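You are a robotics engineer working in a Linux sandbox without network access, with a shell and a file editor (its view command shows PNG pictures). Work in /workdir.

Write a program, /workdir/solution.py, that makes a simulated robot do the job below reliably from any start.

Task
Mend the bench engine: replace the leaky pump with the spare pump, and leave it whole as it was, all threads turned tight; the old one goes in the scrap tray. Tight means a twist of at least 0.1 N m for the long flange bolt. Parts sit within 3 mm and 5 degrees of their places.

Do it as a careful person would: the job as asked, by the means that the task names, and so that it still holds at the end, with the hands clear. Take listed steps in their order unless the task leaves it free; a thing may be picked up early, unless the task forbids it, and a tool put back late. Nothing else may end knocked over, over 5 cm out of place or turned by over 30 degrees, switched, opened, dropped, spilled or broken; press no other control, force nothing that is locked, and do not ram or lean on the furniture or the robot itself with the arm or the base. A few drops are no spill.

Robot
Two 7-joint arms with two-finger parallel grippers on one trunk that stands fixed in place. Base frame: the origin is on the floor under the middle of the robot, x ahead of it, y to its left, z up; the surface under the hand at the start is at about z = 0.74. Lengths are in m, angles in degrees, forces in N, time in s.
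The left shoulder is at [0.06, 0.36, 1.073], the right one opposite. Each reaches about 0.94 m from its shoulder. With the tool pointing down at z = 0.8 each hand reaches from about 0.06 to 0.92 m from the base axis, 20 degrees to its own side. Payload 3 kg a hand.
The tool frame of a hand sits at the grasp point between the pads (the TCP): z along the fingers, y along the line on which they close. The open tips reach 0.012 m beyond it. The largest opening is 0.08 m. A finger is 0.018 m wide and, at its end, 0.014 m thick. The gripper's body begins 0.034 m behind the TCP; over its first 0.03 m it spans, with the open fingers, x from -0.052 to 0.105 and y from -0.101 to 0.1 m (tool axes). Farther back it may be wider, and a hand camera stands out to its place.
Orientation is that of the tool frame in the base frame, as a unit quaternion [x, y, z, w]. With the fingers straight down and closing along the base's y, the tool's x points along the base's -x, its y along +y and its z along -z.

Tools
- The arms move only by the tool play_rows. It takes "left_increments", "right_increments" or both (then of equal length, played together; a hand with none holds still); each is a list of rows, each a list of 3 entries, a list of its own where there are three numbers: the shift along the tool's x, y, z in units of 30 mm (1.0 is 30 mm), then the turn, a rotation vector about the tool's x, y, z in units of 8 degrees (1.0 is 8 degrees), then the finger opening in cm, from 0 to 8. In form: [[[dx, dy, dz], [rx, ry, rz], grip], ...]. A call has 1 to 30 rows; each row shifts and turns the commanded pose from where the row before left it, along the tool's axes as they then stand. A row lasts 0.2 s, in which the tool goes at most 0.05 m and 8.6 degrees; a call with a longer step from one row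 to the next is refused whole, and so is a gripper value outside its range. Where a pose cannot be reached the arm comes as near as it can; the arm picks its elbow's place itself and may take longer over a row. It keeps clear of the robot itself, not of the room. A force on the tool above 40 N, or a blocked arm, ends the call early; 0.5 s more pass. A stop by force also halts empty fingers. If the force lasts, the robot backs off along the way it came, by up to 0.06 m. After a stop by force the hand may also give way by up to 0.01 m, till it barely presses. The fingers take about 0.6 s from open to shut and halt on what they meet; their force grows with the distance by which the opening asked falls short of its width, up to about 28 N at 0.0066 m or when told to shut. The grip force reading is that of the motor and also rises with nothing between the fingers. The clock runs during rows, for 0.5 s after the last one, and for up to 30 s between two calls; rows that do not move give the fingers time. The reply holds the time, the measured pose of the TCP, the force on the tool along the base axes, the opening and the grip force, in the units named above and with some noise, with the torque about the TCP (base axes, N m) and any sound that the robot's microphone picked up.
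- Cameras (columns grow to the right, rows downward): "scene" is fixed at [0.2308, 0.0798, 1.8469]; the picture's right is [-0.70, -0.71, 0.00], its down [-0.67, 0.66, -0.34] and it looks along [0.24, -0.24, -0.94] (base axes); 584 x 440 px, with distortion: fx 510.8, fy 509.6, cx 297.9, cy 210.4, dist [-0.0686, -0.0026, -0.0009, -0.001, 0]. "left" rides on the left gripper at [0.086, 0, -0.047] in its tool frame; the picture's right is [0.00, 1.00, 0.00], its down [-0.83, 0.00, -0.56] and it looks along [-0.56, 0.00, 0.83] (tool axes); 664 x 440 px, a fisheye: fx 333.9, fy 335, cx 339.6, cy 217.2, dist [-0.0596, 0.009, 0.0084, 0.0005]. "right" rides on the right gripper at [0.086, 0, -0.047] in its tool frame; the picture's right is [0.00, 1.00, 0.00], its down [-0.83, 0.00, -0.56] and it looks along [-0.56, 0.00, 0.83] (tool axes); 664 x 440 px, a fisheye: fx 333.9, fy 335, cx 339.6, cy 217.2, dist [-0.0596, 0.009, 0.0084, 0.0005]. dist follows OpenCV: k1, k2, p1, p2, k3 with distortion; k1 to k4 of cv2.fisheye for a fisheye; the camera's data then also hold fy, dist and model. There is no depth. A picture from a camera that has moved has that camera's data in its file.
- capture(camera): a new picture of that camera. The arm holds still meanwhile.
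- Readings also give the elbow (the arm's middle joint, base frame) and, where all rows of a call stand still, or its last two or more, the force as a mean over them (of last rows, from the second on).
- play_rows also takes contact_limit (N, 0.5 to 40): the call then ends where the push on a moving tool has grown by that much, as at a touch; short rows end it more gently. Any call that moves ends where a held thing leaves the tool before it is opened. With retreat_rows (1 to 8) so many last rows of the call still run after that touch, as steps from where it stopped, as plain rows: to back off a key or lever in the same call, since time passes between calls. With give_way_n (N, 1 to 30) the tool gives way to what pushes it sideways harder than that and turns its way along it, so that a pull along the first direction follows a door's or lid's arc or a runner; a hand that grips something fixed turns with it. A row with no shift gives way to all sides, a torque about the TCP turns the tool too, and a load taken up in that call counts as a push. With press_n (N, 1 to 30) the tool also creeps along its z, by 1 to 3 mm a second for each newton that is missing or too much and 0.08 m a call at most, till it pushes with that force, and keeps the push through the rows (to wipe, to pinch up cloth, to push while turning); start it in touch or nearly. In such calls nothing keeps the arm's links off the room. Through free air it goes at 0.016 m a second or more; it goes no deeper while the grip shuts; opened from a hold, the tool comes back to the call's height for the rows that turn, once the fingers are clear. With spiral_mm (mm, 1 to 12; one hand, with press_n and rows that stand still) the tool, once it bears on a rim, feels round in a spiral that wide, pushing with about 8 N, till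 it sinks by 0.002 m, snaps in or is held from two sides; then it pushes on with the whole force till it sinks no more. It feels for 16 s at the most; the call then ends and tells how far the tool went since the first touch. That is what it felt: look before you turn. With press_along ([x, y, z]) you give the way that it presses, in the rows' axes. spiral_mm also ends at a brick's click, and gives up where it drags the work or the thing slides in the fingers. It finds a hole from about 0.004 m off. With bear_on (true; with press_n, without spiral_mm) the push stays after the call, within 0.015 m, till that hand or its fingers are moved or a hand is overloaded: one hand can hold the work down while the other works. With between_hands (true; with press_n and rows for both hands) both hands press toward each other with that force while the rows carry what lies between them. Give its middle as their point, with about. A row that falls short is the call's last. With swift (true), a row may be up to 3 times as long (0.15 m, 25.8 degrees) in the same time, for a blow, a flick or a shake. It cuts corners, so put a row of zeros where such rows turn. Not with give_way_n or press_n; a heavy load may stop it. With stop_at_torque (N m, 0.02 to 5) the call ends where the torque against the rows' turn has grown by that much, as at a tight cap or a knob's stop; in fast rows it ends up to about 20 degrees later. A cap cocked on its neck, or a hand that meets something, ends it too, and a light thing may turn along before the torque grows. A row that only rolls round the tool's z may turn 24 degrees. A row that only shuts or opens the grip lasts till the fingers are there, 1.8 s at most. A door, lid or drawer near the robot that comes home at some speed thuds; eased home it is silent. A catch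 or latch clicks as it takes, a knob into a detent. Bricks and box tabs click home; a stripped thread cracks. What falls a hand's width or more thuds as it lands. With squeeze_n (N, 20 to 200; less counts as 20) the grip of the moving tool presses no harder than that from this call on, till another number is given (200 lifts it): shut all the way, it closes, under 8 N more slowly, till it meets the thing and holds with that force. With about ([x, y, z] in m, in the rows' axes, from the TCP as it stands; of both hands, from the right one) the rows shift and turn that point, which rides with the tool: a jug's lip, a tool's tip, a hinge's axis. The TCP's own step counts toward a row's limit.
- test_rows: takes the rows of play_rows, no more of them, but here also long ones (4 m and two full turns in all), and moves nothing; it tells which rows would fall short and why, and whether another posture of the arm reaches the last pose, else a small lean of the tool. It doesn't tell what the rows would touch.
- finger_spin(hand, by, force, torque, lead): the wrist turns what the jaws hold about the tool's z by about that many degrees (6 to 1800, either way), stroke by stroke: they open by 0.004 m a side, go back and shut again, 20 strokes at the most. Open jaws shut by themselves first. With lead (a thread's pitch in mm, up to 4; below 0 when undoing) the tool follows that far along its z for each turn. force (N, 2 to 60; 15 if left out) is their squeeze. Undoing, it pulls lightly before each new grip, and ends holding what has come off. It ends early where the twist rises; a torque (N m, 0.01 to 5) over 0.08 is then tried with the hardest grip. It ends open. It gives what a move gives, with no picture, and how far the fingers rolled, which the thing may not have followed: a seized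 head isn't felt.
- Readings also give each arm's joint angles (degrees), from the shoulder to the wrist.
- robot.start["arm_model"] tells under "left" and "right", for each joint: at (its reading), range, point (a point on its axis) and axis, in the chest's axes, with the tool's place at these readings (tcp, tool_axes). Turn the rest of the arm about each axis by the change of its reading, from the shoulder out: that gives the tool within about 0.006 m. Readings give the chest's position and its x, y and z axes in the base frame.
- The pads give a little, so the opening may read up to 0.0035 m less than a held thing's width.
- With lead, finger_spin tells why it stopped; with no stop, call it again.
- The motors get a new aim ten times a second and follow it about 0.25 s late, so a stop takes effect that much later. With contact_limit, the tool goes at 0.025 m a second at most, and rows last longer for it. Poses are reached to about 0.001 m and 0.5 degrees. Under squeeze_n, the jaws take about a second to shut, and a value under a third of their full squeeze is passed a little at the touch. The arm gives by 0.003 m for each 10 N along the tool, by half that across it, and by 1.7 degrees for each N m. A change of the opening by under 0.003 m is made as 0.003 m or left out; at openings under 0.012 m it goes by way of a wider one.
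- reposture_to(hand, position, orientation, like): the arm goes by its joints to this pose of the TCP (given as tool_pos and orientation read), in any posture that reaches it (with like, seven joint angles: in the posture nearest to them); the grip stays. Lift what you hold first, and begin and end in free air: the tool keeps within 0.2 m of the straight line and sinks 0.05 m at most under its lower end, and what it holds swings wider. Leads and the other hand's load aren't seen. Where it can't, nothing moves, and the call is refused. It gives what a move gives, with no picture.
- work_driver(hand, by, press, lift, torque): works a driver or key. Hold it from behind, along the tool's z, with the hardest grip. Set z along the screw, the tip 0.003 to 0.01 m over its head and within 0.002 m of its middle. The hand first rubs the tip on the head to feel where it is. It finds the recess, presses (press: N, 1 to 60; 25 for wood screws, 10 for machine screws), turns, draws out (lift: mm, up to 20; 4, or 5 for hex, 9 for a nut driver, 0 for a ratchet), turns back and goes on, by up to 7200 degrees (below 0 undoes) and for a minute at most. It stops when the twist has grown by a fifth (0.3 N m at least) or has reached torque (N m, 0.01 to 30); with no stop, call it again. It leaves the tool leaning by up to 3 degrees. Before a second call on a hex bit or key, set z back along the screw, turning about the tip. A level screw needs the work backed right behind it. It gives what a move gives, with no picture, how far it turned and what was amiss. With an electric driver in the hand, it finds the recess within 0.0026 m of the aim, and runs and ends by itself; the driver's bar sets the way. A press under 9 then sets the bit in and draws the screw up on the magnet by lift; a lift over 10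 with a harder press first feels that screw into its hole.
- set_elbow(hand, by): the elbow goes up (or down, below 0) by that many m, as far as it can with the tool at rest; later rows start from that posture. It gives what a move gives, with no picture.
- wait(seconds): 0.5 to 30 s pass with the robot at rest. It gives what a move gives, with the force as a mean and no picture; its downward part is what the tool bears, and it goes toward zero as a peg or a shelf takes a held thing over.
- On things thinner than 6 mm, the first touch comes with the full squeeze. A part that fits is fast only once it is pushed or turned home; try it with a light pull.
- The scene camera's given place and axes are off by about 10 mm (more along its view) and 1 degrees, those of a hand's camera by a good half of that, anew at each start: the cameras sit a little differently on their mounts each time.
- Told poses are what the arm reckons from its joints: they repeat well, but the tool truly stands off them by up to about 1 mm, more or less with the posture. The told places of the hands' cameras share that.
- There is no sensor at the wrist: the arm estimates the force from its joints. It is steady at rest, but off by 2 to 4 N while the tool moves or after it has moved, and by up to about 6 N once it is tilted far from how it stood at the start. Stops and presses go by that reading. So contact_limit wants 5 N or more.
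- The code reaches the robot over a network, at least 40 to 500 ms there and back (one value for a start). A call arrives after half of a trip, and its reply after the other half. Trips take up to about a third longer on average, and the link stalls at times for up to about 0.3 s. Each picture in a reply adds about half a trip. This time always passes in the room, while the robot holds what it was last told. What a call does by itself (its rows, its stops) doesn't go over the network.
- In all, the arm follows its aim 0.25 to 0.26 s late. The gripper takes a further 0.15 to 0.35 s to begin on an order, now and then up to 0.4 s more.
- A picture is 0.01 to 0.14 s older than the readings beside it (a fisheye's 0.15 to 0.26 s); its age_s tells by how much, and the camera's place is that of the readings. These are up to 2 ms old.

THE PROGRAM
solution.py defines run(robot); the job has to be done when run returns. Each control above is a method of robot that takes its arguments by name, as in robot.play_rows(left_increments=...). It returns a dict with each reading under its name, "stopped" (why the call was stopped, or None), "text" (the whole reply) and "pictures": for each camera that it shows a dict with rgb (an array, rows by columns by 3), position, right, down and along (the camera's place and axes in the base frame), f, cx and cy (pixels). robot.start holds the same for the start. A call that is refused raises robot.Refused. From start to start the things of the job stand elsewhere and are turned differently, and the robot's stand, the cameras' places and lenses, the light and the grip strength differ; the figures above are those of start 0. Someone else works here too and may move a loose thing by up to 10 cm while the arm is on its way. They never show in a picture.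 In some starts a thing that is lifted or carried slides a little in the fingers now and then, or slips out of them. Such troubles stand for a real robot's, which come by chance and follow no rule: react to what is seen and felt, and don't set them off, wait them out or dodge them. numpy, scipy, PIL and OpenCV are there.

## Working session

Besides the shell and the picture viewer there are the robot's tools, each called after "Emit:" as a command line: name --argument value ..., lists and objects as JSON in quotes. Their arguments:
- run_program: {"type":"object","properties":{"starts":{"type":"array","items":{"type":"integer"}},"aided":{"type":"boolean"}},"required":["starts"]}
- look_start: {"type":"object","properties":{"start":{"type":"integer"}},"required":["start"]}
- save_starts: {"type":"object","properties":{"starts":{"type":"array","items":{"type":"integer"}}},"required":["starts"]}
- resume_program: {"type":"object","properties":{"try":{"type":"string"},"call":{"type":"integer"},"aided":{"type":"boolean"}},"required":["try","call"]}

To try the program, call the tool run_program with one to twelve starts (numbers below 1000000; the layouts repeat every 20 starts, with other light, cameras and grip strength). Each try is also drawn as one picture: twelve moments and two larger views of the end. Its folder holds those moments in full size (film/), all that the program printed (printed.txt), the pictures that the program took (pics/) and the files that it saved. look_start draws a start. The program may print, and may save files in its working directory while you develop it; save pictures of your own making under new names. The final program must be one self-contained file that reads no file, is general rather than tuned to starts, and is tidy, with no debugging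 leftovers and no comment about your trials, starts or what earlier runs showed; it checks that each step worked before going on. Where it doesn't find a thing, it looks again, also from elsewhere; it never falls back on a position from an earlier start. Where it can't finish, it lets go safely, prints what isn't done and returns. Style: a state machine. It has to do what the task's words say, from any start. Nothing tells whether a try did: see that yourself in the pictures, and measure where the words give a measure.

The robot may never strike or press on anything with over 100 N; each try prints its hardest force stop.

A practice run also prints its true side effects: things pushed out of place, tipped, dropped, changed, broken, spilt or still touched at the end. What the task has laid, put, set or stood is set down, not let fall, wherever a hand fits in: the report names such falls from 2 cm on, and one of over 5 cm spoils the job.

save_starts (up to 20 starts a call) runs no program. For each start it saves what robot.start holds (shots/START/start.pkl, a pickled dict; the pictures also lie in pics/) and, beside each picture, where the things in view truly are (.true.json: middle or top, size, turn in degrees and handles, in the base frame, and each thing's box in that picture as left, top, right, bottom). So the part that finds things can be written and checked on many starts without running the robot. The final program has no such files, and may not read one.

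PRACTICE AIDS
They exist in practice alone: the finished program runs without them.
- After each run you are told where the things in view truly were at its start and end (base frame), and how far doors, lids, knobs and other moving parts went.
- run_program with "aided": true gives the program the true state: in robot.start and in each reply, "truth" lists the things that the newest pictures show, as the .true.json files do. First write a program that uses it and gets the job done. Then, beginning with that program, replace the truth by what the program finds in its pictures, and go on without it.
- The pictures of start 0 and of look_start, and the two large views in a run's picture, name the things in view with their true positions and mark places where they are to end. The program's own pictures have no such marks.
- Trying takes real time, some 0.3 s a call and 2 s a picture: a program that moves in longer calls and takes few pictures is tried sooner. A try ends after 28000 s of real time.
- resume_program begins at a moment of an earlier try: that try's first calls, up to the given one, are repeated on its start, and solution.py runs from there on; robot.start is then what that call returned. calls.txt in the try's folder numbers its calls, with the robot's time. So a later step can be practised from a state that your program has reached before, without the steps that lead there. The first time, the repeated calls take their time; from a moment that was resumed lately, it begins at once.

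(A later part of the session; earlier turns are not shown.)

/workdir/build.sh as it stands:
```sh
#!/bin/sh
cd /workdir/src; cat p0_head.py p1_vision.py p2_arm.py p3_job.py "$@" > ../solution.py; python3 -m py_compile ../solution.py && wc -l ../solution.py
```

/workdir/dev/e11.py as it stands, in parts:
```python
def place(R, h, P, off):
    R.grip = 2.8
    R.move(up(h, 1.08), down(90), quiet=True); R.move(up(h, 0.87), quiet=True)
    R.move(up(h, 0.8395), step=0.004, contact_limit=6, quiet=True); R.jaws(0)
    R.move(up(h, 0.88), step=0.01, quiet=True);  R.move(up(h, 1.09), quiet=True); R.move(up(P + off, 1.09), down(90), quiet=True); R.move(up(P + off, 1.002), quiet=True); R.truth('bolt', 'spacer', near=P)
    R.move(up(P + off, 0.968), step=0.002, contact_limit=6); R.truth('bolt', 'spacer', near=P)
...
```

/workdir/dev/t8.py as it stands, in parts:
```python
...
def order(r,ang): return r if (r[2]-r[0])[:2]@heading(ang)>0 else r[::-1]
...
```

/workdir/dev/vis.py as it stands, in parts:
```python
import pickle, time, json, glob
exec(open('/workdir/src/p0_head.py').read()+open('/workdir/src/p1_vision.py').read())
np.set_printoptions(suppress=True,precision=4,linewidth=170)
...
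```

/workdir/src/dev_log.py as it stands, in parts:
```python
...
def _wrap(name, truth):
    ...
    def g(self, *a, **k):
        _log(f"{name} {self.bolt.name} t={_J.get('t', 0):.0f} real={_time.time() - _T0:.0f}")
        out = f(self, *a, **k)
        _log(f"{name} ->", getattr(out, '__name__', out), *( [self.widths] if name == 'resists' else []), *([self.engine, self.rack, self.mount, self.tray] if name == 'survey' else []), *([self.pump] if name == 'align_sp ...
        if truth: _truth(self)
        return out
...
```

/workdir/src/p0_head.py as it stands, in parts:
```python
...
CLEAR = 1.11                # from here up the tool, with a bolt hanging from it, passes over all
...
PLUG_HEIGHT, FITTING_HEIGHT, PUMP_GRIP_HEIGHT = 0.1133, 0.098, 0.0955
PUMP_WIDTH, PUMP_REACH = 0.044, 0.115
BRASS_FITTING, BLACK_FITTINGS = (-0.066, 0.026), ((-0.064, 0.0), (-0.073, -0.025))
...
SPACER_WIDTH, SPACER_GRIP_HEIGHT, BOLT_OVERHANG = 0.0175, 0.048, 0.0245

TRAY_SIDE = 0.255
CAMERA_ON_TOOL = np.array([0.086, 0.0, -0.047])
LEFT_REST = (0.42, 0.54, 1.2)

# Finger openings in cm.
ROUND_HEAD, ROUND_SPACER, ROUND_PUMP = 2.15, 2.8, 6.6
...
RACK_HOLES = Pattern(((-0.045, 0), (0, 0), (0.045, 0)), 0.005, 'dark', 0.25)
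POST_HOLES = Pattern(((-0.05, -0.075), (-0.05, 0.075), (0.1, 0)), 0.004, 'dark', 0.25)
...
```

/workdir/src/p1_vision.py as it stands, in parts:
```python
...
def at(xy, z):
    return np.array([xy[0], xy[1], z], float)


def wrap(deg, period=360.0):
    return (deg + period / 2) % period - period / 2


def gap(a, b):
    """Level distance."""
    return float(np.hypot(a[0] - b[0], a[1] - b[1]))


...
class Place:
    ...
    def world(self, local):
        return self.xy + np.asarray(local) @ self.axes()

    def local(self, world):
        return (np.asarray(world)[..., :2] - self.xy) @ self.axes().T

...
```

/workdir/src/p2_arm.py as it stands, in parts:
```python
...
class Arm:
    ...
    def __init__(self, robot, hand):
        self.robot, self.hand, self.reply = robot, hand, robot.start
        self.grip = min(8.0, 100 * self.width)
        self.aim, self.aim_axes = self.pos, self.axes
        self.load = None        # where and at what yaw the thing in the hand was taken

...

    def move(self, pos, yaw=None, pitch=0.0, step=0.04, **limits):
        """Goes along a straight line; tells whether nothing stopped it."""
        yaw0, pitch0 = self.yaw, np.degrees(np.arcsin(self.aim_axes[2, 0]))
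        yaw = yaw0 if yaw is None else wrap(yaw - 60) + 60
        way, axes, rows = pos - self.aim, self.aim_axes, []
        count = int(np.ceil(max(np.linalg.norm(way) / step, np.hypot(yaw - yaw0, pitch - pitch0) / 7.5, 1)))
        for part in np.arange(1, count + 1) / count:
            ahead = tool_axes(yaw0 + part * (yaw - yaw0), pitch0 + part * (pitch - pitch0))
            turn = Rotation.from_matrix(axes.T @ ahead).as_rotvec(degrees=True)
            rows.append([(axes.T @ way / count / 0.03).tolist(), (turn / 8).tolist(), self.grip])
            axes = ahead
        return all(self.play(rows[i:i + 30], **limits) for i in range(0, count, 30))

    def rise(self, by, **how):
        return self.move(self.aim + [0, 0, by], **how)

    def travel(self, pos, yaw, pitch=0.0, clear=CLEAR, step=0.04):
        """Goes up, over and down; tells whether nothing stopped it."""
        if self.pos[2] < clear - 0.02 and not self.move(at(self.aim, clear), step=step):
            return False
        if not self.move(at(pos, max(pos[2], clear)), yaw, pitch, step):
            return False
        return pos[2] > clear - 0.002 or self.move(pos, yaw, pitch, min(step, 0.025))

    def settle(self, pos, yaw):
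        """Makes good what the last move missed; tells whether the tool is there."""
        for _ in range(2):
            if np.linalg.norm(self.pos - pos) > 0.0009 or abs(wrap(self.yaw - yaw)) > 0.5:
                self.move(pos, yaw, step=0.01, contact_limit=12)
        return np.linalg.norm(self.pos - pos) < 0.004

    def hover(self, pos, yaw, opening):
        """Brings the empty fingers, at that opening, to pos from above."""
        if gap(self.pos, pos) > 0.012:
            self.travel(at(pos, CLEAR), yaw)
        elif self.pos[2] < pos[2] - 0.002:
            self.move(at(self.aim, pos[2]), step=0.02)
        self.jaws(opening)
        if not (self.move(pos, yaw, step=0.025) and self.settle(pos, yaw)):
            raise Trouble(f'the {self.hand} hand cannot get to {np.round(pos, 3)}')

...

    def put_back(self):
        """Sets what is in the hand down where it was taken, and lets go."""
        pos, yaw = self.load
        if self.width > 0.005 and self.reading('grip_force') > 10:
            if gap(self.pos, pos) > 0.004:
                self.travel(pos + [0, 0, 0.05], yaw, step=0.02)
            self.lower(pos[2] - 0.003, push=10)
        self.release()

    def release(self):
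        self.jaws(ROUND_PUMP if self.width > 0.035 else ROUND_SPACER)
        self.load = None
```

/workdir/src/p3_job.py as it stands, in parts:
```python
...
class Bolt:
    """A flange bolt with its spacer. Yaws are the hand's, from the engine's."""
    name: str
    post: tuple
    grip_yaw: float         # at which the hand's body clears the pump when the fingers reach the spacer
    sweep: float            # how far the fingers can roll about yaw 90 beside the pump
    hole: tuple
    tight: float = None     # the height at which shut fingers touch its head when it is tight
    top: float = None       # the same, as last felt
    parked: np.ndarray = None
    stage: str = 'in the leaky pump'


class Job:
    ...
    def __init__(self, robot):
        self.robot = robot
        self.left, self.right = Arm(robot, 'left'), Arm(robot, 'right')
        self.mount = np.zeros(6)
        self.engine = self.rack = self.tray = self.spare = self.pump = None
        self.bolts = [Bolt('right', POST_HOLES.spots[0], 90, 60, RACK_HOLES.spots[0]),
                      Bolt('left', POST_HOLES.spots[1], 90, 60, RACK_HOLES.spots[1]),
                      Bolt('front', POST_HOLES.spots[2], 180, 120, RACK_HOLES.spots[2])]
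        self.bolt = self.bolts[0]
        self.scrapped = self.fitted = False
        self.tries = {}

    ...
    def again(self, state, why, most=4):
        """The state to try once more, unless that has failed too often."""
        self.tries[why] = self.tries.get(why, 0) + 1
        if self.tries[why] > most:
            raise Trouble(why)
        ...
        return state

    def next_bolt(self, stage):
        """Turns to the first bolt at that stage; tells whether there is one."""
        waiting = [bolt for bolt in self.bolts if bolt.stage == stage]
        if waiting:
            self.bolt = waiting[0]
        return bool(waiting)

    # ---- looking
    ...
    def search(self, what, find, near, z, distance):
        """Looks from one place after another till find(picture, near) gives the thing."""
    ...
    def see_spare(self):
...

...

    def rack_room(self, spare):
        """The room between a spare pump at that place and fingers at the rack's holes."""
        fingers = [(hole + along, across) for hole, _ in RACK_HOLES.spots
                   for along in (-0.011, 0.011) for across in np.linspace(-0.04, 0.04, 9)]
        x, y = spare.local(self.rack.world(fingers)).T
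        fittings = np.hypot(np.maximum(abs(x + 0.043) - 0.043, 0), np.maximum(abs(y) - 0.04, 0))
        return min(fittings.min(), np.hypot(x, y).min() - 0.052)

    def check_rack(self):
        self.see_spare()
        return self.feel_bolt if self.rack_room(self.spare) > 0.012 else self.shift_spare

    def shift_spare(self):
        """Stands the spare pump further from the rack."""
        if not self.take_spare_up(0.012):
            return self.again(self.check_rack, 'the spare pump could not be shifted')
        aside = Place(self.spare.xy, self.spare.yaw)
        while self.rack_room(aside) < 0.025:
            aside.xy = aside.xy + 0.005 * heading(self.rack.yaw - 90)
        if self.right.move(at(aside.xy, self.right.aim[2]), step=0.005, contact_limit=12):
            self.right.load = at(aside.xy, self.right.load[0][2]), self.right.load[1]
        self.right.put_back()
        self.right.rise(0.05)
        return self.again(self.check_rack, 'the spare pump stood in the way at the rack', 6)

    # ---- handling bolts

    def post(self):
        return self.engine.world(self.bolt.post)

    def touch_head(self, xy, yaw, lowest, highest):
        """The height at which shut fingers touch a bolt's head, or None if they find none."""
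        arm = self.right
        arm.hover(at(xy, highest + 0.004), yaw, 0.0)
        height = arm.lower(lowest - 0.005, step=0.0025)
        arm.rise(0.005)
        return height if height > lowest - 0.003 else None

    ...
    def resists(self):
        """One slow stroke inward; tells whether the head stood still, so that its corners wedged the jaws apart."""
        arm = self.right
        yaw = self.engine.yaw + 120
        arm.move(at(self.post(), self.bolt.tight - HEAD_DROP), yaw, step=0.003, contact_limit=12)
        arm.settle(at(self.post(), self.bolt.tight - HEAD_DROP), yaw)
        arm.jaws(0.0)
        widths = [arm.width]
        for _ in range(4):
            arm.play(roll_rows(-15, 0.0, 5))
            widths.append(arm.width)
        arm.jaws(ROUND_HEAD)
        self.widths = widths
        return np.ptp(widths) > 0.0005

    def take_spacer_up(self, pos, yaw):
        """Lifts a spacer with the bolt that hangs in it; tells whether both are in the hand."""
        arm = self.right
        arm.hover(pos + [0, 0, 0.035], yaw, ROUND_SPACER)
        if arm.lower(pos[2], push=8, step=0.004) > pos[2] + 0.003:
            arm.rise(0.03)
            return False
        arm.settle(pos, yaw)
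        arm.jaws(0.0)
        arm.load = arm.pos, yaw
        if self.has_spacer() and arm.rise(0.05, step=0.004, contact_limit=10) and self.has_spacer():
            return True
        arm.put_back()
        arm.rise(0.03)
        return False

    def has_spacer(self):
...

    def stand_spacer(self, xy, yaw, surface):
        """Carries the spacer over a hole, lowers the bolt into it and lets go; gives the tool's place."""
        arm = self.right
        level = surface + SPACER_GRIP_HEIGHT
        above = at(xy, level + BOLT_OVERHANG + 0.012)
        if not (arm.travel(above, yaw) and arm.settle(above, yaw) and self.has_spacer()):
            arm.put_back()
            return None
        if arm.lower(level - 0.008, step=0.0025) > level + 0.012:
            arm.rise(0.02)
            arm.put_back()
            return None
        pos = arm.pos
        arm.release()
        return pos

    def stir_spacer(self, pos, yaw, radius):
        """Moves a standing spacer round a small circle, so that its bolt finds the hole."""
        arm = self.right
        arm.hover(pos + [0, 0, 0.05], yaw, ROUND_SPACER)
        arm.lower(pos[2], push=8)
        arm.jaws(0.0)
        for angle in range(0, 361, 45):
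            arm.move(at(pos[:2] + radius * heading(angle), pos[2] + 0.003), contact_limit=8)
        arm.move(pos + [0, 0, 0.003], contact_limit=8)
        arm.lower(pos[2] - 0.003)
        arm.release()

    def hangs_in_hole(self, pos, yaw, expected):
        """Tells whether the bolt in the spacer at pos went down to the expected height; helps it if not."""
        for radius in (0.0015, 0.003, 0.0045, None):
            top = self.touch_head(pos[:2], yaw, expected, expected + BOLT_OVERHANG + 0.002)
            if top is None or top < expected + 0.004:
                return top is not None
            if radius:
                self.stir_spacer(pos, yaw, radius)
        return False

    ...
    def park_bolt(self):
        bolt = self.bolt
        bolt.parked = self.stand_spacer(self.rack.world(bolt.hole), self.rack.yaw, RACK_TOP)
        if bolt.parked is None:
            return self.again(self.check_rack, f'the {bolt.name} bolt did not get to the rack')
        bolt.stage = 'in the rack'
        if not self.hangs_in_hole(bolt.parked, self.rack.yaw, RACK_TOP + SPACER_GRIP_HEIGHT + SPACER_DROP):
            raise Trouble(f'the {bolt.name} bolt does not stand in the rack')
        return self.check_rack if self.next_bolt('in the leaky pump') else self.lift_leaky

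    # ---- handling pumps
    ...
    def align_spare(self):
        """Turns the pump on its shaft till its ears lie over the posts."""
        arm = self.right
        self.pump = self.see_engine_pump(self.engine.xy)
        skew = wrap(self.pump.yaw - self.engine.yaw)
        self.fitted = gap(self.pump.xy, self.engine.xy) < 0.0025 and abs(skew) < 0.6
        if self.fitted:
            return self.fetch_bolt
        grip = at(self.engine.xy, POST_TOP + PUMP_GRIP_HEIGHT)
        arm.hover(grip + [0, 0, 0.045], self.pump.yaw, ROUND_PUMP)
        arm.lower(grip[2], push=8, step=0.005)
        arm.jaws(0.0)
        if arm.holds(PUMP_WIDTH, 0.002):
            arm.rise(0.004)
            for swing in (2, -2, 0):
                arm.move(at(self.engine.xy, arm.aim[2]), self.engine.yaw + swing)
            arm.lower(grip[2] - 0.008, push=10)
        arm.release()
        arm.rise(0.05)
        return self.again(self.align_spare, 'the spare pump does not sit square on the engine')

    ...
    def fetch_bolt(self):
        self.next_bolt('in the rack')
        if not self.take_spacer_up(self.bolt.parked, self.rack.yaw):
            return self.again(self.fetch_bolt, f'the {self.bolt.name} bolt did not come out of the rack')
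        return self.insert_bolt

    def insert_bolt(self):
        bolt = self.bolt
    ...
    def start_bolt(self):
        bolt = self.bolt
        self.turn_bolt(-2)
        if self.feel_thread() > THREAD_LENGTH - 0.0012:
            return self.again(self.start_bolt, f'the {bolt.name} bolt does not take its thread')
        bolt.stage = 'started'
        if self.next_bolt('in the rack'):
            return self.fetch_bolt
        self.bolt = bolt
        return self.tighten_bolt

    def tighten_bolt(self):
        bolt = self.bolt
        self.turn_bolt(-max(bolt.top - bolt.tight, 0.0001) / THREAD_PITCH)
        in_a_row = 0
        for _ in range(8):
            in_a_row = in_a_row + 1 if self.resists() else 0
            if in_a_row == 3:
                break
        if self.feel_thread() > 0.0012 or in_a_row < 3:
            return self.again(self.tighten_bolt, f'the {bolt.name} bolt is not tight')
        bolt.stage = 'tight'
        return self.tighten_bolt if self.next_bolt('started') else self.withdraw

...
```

```bash
cd /workdir; cp -r src dev/src_v1; python3 - <<'E'
import re
def sub(f, pairs):
    s=open(f).read()
    for a,b in pairs:
        assert s.count(a)==1,(a,s.count(a))
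        s=s.replace(a,b)
    open(f,'w').write(s)
sub('src/p0_head.py',[
("PUMP_WIDTH, PUMP_REACH = 0.044, 0.115","PUMP_WIDTH = 0.044"),
("LEFT_REST = (0.42, 0.54, 1.2)","LEFT_REST = (0.42, 0.54, 1.2)\nRIGHT_SHOULDER, FOLDED_REACH = (0.06, -0.36), 0.33     # nearer than that, the arm swings its forearm inward"),
])
sub('src/p2_arm.py',[
("        self.load = None        # where","        self.pitch = 0.0\n        self.load = None        # where"),
("    def move(self, pos, yaw=None, pitch=0.0, step=0.04, **limits):","    def move(self, pos, yaw=None, pitch=None, step=0.04, **limits):"),
("        yaw = yaw0 if yaw is None else wrap(yaw - 60) + 60\n","        yaw = yaw0 if yaw is None else wrap(yaw - 60) + 60\n        self.pitch = pitch = self.pitch if pitch is None else pitch\n"),
("    def hover(self, pos, yaw, opening):","    def hover(self, pos, yaw, opening, pitch=0.0):"),
("            self.travel(at(pos, CLEAR), yaw)\n","            self.travel(at(pos, CLEAR), yaw, pitch)\n"),
("        if not (self.move(pos, yaw, step=0.025) and self.settle(pos, yaw)):","        if not (self.move(pos, yaw, pitch, 0.025) and self.settle(pos, yaw)):"),
("                self.travel(pos + [0, 0, 0.05], yaw, step=0.02)","                self.travel(pos + [0, 0, 0.05], yaw, self.pitch, step=0.02)"),
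("    def put_back(self):","""    def raise_elbow(self):
        self.move(at(self.aim, CLEAR))
        self.reply = self.robot.set_elbow(hand=self.hand, by=0.3)
        self.aim, self.aim_axes = self.pos, self.axes

    def put_back(self):"""),
])
sub('src/p3_job.py',[
("    hole: tuple\n","    hole: tuple\n    lean: float             # the hand's pitch that keeps an inward forearm off the pump at that hole\n"),
("""        self.bolts = [Bolt('right', POST_HOLES.spots[0], 90, 60, RACK_HOLES.spots[0]),
                      Bolt('left', POST_HOLES.spots[1], 90, 60, RACK_HOLES.spots[1]),
                      Bolt('front', POST_HOLES.spots[2], 180, 120, RACK_HOLES.spots[2])]
""","""        self.bolts = [Bolt('right', POST_HOLES.spots[0], 90, 60, RACK_HOLES.spots[2], -10),
                      Bolt('front', POST_HOLES.spots[2], 180, 120, RACK_HOLES.spots[1], -10),
                      Bolt('left', POST_HOLES.spots[1], 90, 60, RACK_HOLES.spots[0], 0)]
"""),
("""    def next_bolt(self, stage):
        \"\"\"Turns to the first bolt at that stage; tells whether there is one.\"\"\"
        waiting = [bolt for bolt in self.bolts if bolt.stage == stage]
        if waiting:
            self.bolt = waiting[0]
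        return bool(waiting)
""","""    def next_state(self):
        \"\"\"Turns to the bolt that is due; they go back in the opposite order.\"\"\"
        due = (('in the leaky pump', self.check_rack), ('loose in the spare pump', self.start_bolt),
               ('in the rack', self.fetch_bolt if self.fitted else self.lift_leaky), ('started', self.tighten_bolt))
        for stage, state in due:
            for bolt in self.bolts[::-1] if stage == 'in the rack' else self.bolts:
                if bolt.stage == stage:
                    self.bolt = bolt
                    return state
        return self.withdraw
"""),
("""    def rack_room(self, spare):
        \"\"\"The room between a spare pump at that place and fingers at the rack's holes.\"\"\"
        fingers = [(hole + along, across) for hole, _ in RACK_HOLES.spots
                   for along in (-0.011, 0.011) for across in np.linspace(-0.04, 0.04, 9)]
        x, y = spare.local(self.rack.world(fingers)).T
""","""    def cramped(self):
        return gap(self.rack.world(RACK_HOLES.spots[2]), RIGHT_SHOULDER) < FOLDED_REACH

    def rack_room(self, spare):
        \"\"\"The room between a spare pump at that place and the low parts of a hand at the rack.\"\"\"
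        hand = [(along, across) for along in np.linspace(-0.11 if self.cramped() else -0.056, 0.056, 12)
                for across in np.linspace(-0.04, 0.04, 9)]
        x, y = spare.local(self.rack.world(hand)).T
"""),
("""        self.right.rise(0.05)
        return self.again(self.check_rack, 'the spare pump stood in the way at the rack', 6)
""","""        self.right.rise(0.05)
        self.see_spare()
        if self.rack_room(self.spare) < RACK_ROOM:
            return self.again(self.shift_spare, 'the spare pump is still in the way at the rack')
        return self.feel_bolt
"""),
("self.rack_room(self.spare) > 0.012","self.rack_room(self.spare) > RACK_ROOM"),
("while self.rack_room(aside) < 0.025:","while self.rack_room(aside) < 2 * RACK_ROOM:"),
("""    def touch_head(self, xy, yaw, lowest, highest):""","""    def lean(self):
        return self.bolt.lean if self.cramped() else 0.0

    def touch_head(self, xy, yaw, lowest, highest, pitch=0.0):"""),
("        arm.hover(at(xy, highest + 0.004), yaw, 0.0)","        arm.hover(at(xy, highest + 0.004), yaw, 0.0, pitch)"),
("        self.widths = widths\n",""),
("        arm.hover(pos + [0, 0, 0.035], yaw, ROUND_SPACER)","        arm.hover(pos + [0, 0, 0.035], yaw, ROUND_SPACER, self.lean())"),
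("lets go; gives the tool's place.","lets go; gives its grip's place."),
("arm.travel(above, yaw) and arm.settle(above, yaw) and self.has_spacer()","arm.travel(above, yaw, arm.pitch) and arm.settle(above, yaw) and self.has_spacer()"),
("        pos = arm.pos\n        arm.release()","        pos = at(arm.pos, level)\n        arm.release()"),
("        arm.hover(pos + [0, 0, 0.05], yaw, ROUND_SPACER)","        arm.hover(pos + [0, 0, 0.05], yaw, ROUND_SPACER, self.lean())"),
("expected + BOLT_OVERHANG + 0.002)","expected + BOLT_OVERHANG + 0.002, self.lean())"),
("""        return self.check_rack if self.next_bolt('in the leaky pump') else self.lift_leaky
""","""        if self.cramped():
            self.right.raise_elbow()
        return self.next_state()
"""),
("""        if self.fitted:
            return self.fetch_bolt
""","""        if self.fitted:
            return self.next_state()
"""),
("""        self.next_bolt('in the rack')
        if not self.take_spacer_up(self.bolt.parked, self.rack.yaw):
            return self.again(self.fetch_bolt, f'the {self.bolt.name} bolt did not come out of the rack')
""","""        if not self.take_spacer_up(self.bolt.parked, self.rack.yaw):
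            return self.again(self.fetch_bolt, f'the {self.bolt.name} bolt did not come out of the rack')
        if self.cramped():
            self.right.raise_elbow()
"""),
("""            return self.again(self.start_bolt, f'the {bolt.name} bolt does not take its thread')
        bolt.stage = 'started'
        if self.next_bolt('in the rack'):
            return self.fetch_bolt
        self.bolt = bolt
        return self.tighten_bolt
""","""            return self.again(self.align_spare, f'the {bolt.name} bolt does not take its thread')
        bolt.stage = 'started'
        return self.next_state()
"""),
("        return self.tighten_bolt if self.next_bolt('started') else self.withdraw","        return self.next_state()"),
])
sub('src/p0_head.py',[("TRAY_SIDE = 0.255\n","TRAY_SIDE, RACK_ROOM = 0.255, 0.012\n")])
sub('src/dev_log.py',[("*( [self.widths] if name == 'resists' else []), ","")])
E
./build.sh dev_log.py
```

```text
931 ../solution.py
```

Emit:
run_program --starts '[13,4,11,14,18,17]' --aided true

```text
start 13: the program ran to its end; ended at 1447 s after 546 calls; force stops 0; side effects: none; picture: runs/022_start13/film.png
truly, at the start (base frame, m): spare pump middle [0.554, -0.476, 0.808], turned -88.0 degrees; spacer middle [0.364, -0.085, 0.945], turned -90.0 degrees; spacer middle [0.364, -0.235, 0.945], turned -90.0 degrees; spacer middle [0.514, -0.16, 0.945], turned -90.0 degrees; long flange bolt middle [0.364, -0.085, 0.939], turned -90.0 degrees; long flange bolt middle [0.364, -0.235, 0.939], turned -90.0 degrees; long flange bolt middle [0.514, -0.16, 0.939], turned -90.0 degrees; leaky pump middle [0.43, -0.16, 0.963], turned -90.0 degrees; swap scrap top [0.455, 0.125, 0.756], turned -90.0 degrees; bench engine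 middle [0.46, -0.16, 0.846], turned -90.0 degrees; scrap tray middle [0.455, 0.125, 0.767], turned -90.0 degrees; pump change leaflet middle [0.737, -0.074, 0.873], turned -88.0 degrees; engine board middle [0.455, -0.16, 0.766], turned -90.0 degrees
truly, at the end (base frame, m): spare pump middle [0.43, -0.16, 0.963], turned -90.0 degrees; spacer middle [0.364, -0.085, 0.945], turned -90.0 degrees; spacer middle [0.364, -0.235, 0.945], turned -90.0 degrees; spacer middle [0.514, -0.16, 0.945], turned -90.0 degrees; long flange bolt middle [0.364, -0.085, 0.939], turned 74.0 degrees; long flange bolt middle [0.364, -0.235, 0.939], turned 76.0 degrees; long flange bolt middle [0.514, -0.16, 0.939], turned 43.0 degrees; leaky pump middle [0.454, 0.118, 0.812], turned -90.0 degrees; swap scrap top [0.455, 0.125, 0.756], turned -90.0 degrees; bench engine middle [0.46, -0.16, 0.846], turned -90.0 degrees
Done: the spare pump is on, its bolts are tight and the leaky pump is in the scrap tray.

start 4: the program ran to its end; ended at 1265 s after 557 calls; force stops 0; side effects: none; picture: runs/022_start4/film.png
truly, at the start (base frame, m): spare pump middle [0.479, -0.327, 0.808], turned 136.0 degrees; spacer middle [0.464, 0.065, 0.945], turned -90.0 degrees; spacer middle [0.464, -0.085, 0.945], turned -90.0 degrees; spacer middle [0.614, -0.01, 0.945], turned -90.0 degrees; long flange bolt middle [0.464, 0.065, 0.939], turned -90.0 degrees; long flange bolt middle [0.464, -0.085, 0.939], turned -90.0 degrees; long flange bolt middle [0.614, -0.01, 0.939], turned -90.0 degrees; leaky pump middle [0.53, -0.01, 0.963], turned -90.0 degrees; swap scrap top [0.555, 0.275, 0.756], turned -90.0 degrees
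truly, at the end (base frame, m): spare pump middle [0.53, -0.01, 0.963], turned -90.0 degrees; spacer middle [0.465, 0.065, 0.945], turned -90.0 degrees; spacer middle [0.464, -0.085, 0.945], turned -90.0 degrees; spacer middle [0.614, -0.01, 0.945], turned -90.0 degrees; long flange bolt middle [0.464, 0.065, 0.939], turned 10.0 degrees; long flange bolt middle [0.464, -0.085, 0.939], turned 63.0 degrees; long flange bolt middle [0.614, -0.01, 0.939], turned 22.0 degrees; leaky pump middle [0.554, 0.269, 0.812], turned -90.0 degrees; swap scrap top [0.555, 0.275, 0.756], turned -90.0 degrees; bench engine middle [0.56, -0.01, 0.846], turned -90.0 degrees
Done: the spare pump is on, its bolts are tight and the leaky pump is in the scrap tray.

start 11: the program ran to its end; ended at 1190 s after 549 calls; force stops 0; side effects: none; picture: runs/022_start11/film.png
truly, at the start (base frame, m): spare pump middle [0.515, -0.292, 0.808], turned -143.0 degrees; spacer middle [0.414, 0.065, 0.945], turned -90.0 degrees; spacer middle [0.414, -0.085, 0.945], turned -90.0 degrees; spacer middle [0.564, -0.01, 0.945], turned -90.0 degrees; long flange bolt middle [0.414, 0.065, 0.939], turned -90.0 degrees; long flange bolt middle [0.414, -0.085, 0.939], turned -90.0 degrees; long flange bolt middle [0.564, -0.01, 0.939], turned -90.0 degrees; leaky pump middle [0.48, -0.01, 0.963], turned -90.0 degrees; swap scrap top [0.505, 0.275, 0.756], turned -90.0 degrees; bench engine middle [0.51, -0.01, 0.846], turned -90.0 degrees; pump change leaflet middle [0.809, -0.029, 0.873], turned -85.0 degrees
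truly, at the end (base frame, m): spare pump middle [0.479, -0.01, 0.963], turned -90.0 degrees; spacer middle [0.414, 0.066, 0.945], turned -90.0 degrees; spacer middle [0.414, -0.085, 0.945], turned -91.0 degrees; spacer middle [0.564, -0.01, 0.945], turned -91.0 degrees; long flange bolt middle [0.414, 0.066, 0.939], turned 64.0 degrees; long flange bolt middle [0.414, -0.084, 0.939], turned 55.0 degrees; long flange bolt middle [0.564, -0.01, 0.939], turned 42.0 degrees; leaky pump middle [0.505, 0.269, 0.812], turned -90.0 degrees; swap scrap top [0.505, 0.275, 0.756], turned -90.0 degrees; bench engine middle [0.51, -0.01, 0.846], turned -90.0 degrees
Done: the spare pump is on, its bolts are tight and the leaky pump is in the scrap tray.

start 14: the program ran to its end; ended at 1260 s after 558 calls; force stops 0; side effects: none; picture: runs/022_start14/film.png
truly, at the start (base frame, m): spare pump middle [0.503, -0.225, 0.808], turned -99.0 degrees; spacer middle [0.414, 0.165, 0.945], turned -90.0 degrees; spacer middle [0.414, 0.015, 0.945], turned -90.0 degrees; spacer middle [0.564, 0.09, 0.945], turned -90.0 degrees; long flange bolt middle [0.414, 0.165, 0.939], turned -90.0 degrees; long flange bolt middle [0.414, 0.015, 0.939], turned -90.0 degrees; long flange bolt middle [0.564, 0.09, 0.939], turned -90.0 degrees; leaky pump middle [0.48, 0.09, 0.963], turned -90.0 degrees; swap scrap top [0.505, 0.375, 0.756], turned -90.0 degrees; bench engine middle [0.51, 0.09, 0.846], turned -90.0 degrees; scrap tray middle [0.505, 0.375, 0.767], turned -90.0 degrees; pump change leaflet middle [0.819, 0.056, 0.873], turned -92.0 degrees; engine board middle [0.505, 0.09, 0.766], turned -90.0 degrees
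truly, at the end (base frame, m): spare pump middle [0.48, 0.09, 0.963], turned -90.0 degrees; spacer middle [0.414, 0.165, 0.945], turned -91.0 degrees; spacer middle [0.414, 0.015, 0.945], turned -91.0 degrees; spacer middle [0.564, 0.09, 0.945], turned -90.0 degrees; long flange bolt middle [0.414, 0.165, 0.939], turned 85.0 degrees; long flange bolt middle [0.414, 0.015, 0.939], turned 44.0 degrees; long flange bolt middle [0.564, 0.09, 0.939], turned 36.0 degrees; leaky pump middle [0.503, 0.37, 0.812], turned -90.0 degrees; swap scrap top [0.505, 0.375, 0.756], turned -90.0 degrees; bench engine middle [0.51, 0.09, 0.846], turned -90.0 degrees
Done: the spare pump is on, its bolts are tight and the leaky pump is in the scrap tray.

start 18: the program ran to its end; ended at 1340 s after 568 calls; force stops 0; side effects: none; picture: runs/022_start18/film.png
truly, at the start (base frame, m): spare pump middle [0.536, -0.381, 0.808], turned -102.0 degrees; spacer middle [0.464, 0.015, 0.945], turned -90.0 degrees; spacer middle [0.464, -0.135, 0.945], turned -90.0 degrees; spacer middle [0.614, -0.06, 0.945], turned -90.0 degrees; long flange bolt middle [0.464, 0.015, 0.939], turned -90.0 degrees; long flange bolt middle [0.464, -0.135, 0.939], turned -90.0 degrees; long flange bolt middle [0.614, -0.06, 0.939], turned -90.0 degrees; leaky pump middle [0.53, -0.06, 0.963], turned -90.0 degrees; swap scrap top [0.555, 0.225, 0.756], turned -90.0 degrees; bench engine middle [0.56, -0.06, 0.846], turned -90.0 degrees
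truly, at the end (base frame, m): spare pump middle [0.529, -0.06, 0.963], turned -90.0 degrees; spacer middle [0.464, 0.015, 0.945], turned -90.0 degrees; spacer middle [0.464, -0.134, 0.945], turned -90.0 degrees; spacer middle [0.615, -0.06, 0.945], turned -91.0 degrees; long flange bolt middle [0.464, 0.015, 0.939], turned 72.0 degrees; long flange bolt middle [0.464, -0.135, 0.939], turned 76.0 degrees; long flange bolt middle [0.614, -0.06, 0.939], turned -25.0 degrees; leaky pump middle [0.554, 0.221, 0.812], turned -90.0 degrees; swap scrap top [0.555, 0.225, 0.756], turned -90.0 degrees; bench engine middle [0.56, -0.06, 0.846], turned -90.0 degrees
Done: the spare pump is on, its bolts are tight and the leaky pump is in the scrap tray.

start 17: the program ran to its end; ended at 1286 s after 538 calls; force stops 0; side effects: none; picture: runs/022_start17/film.png
truly, at the start (base frame, m): spare pump middle [0.602, -0.389, 0.808], turned 20.0 degrees; spacer middle [0.564, 0.015, 0.945], turned -90.0 degrees; spacer middle [0.564, -0.135, 0.945], turned -90.0 degrees; spacer middle [0.714, -0.06, 0.945], turned -90.0 degrees; long flange bolt middle [0.564, 0.015, 0.939], turned -90.0 degrees; long flange bolt middle [0.564, -0.135, 0.939], turned -90.0 degrees; long flange bolt middle [0.714, -0.06, 0.939], turned -90.0 degrees; leaky pump middle [0.63, -0.06, 0.963], turned -90.0 degrees; swap scrap top [0.655, 0.225, 0.756], turned -90.0 degrees; bench engine middle [0.66, -0.06, 0.846], turned -90.0 degrees; scrap tray middle [0.655, 0.225, 0.767], turned -90.0 degrees
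truly, at the end (base frame, m): spare pump middle [0.63, -0.06, 0.963], turned -90.0 degrees; spacer middle [0.564, 0.014, 0.945], turned -90.0 degrees; spacer middle [0.564, -0.134, 0.945], turned -90.0 degrees; spacer middle [0.714, -0.06, 0.945], turned -91.0 degrees; long flange bolt middle [0.564, 0.015, 0.939], turned 70.0 degrees; long flange bolt middle [0.564, -0.135, 0.939], turned 46.0 degrees; long flange bolt middle [0.714, -0.06, 0.939], turned 40.0 degrees; leaky pump middle [0.655, 0.219, 0.812], turned -90.0 degrees; swap scrap top [0.655, 0.225, 0.756], turned -90.0 degrees; bench engine middle [0.66, -0.06, 0.846], turned -90.0 degrees
Done: the spare pump is on, its bolts are tight and the leaky pump is in the scrap tray.
```

```bash
cd /workdir; cat > dev/summ.py <<'E'
import sys,glob,re,collections
for d in sorted(sum([glob.glob(f'/workdir/runs/{a}*') for a in sys.argv[1:]],[])):
    L=open(d+'/log.txt').read().split('\n')
    print('==',d.split('/')[-1], open(d+'/printed.txt').read().strip()[:400])
    st=collections.Counter()
    for i,l in enumerate(L):
        m=re.search(r'stopped in row \d+ \(\w+ hand\): (.{0,30})',l)
        if m: st[m.group(1)]+=1
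        if 'REACH' in l: st['REACH']+=1
        if l.startswith(('stir_spacer ','shift_spare ')) and '->' not in l: st[l.split()[0]]+=1
    print('  ',dict(st))
    print('   touch',[round(float(l.split()[-1]),4) if 'None' not in l else None for l in L if l.startswith('touch_head ->')])
    print('   resists',''.join(l.split()[-1][0] for l in L if l.startswith('resists ->')), 'align',[l[15:] for l in L if l.startswith('align_spare ->')][:3])
    print('   real',[l for l in L if 'real=' in l][-1])
E
python3 dev/summ.py 022
```

```text
== 022_start11 Done: the spare pump is on, its bolts are tight and the leaky pump is in the scrap tray.
   {'shift_spare': 1, 'the force on the tool changed ': 54}
   touch [0.9906, 0.9979, 0.8598, 0.9906, 0.9979, 0.8595, 0.9906, 0.998, 0.8595, 0.998, 0.9953, 0.9981, 0.9952, 0.998, 0.9954, 0.9907, 0.9905, 0.9908]
   resists TTTTTTTTT align ['fetch_bolt Place(xy=array([ 0.4637, -0.0097]), yaw=np.float64(-0.5908005428941743))']
   real touch_head left t=1176 real=1654
== 022_start13 Done: the spare pump is on, its bolts are tight and the leaky pump is in the scrap tray.
   {'the force on the tool changed ': 53}
   touch [0.9908, 0.9984, 0.8611, 0.9907, 0.9982, 0.8611, 0.991, 0.9983, 0.8597, 0.9982, 0.9955, 0.9994, 0.9954, 0.9993, 0.9955, 0.9908, 0.9906, 0.9906]
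   resists TTTTTTTTT align ['fetch_bolt Place(xy=array([ 0.415 , -0.1611]), yaw=np.float64(-0.22915652291993452))']
   real touch_head left t=1430 real=1902
== 022_start14 Done: the spare pump is on, its bolts are tight and the leaky pump is in the scrap tray.
   {'shift_spare': 1, 'the force on the tool changed ': 54}
   touch [0.9907, 0.9983, 0.8597, 0.9909, 0.9984, 0.8597, 0.9907, 0.998, 0.86, 0.9983, 0.9954, 0.9983, 0.9953, 0.9982, 0.9954, 0.9909, 0.9908, 0.9906]
   resists TTTTTTTTT align ['fetch_bolt Place(xy=array([0.4647, 0.0899]), yaw=np.float64(0.1467227891934175))']
   real touch_head left t=1246 real=1742
== 022_start17 Done: the spare pump is on, its bolts are tight and the leaky pump is in the scrap tray.
   {'the force on the tool changed ': 52}
   touch [0.9908, 0.998, 0.8598, 0.991, 0.9984, 0.8598, 0.9906, 0.9981, 0.8598, 0.9983, 0.9954, 0.9982, 0.9955, 0.9983, 0.9954, 0.9907, 0.9908, 0.9908]
   resists TTTTTTTTT align ['fetch_bolt Place(xy=array([ 0.6143, -0.0599]), yaw=np.float64(-0.09009363803575224))']
   real touch_head left t=1271 real=1728
== 022_start18 Done: the spare pump is on, its bolts are tight and the leaky pump is in the scrap tray.
   {'shift_spare': 1, 'the force on the tool changed ': 53}
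   touch [0.9908, 0.9981, 0.8596, 0.9905, 0.9978, 0.86, 0.9916, 0.9991, 0.8596, 0.998, 0.9951, 0.9974, 0.9947, 0.9979, 0.9952, 0.9904, 0.99, 0.9903]
   resists TTTTTTFFTTT align ['fetch_bolt Place(xy=array([ 0.5146, -0.0605]), yaw=np.float64(-0.03604718945634758))']
   real touch_head left t=1324 real=1816
== 022_start4 Done: the spare pump is on, its bolts are tight and the leaky pump is in the scrap tray.
   {'shift_spare': 1, 'the force on the tool changed ': 54}
   touch [0.9908, 0.9981, 0.8597, 0.9907, 0.998, 0.8594, 0.9906, 0.9978, 0.8593, 0.9977, 0.9949, 0.9979, 0.9954, 0.998, 0.9953, 0.9909, 0.9908, 0.9904]
   resists TTTTTTTTT align ['fetch_bolt Place(xy=array([ 0.5154, -0.0105]), yaw=np.float64(0.1738415224332976))']
   real touch_head left t=1250 real=1701
```

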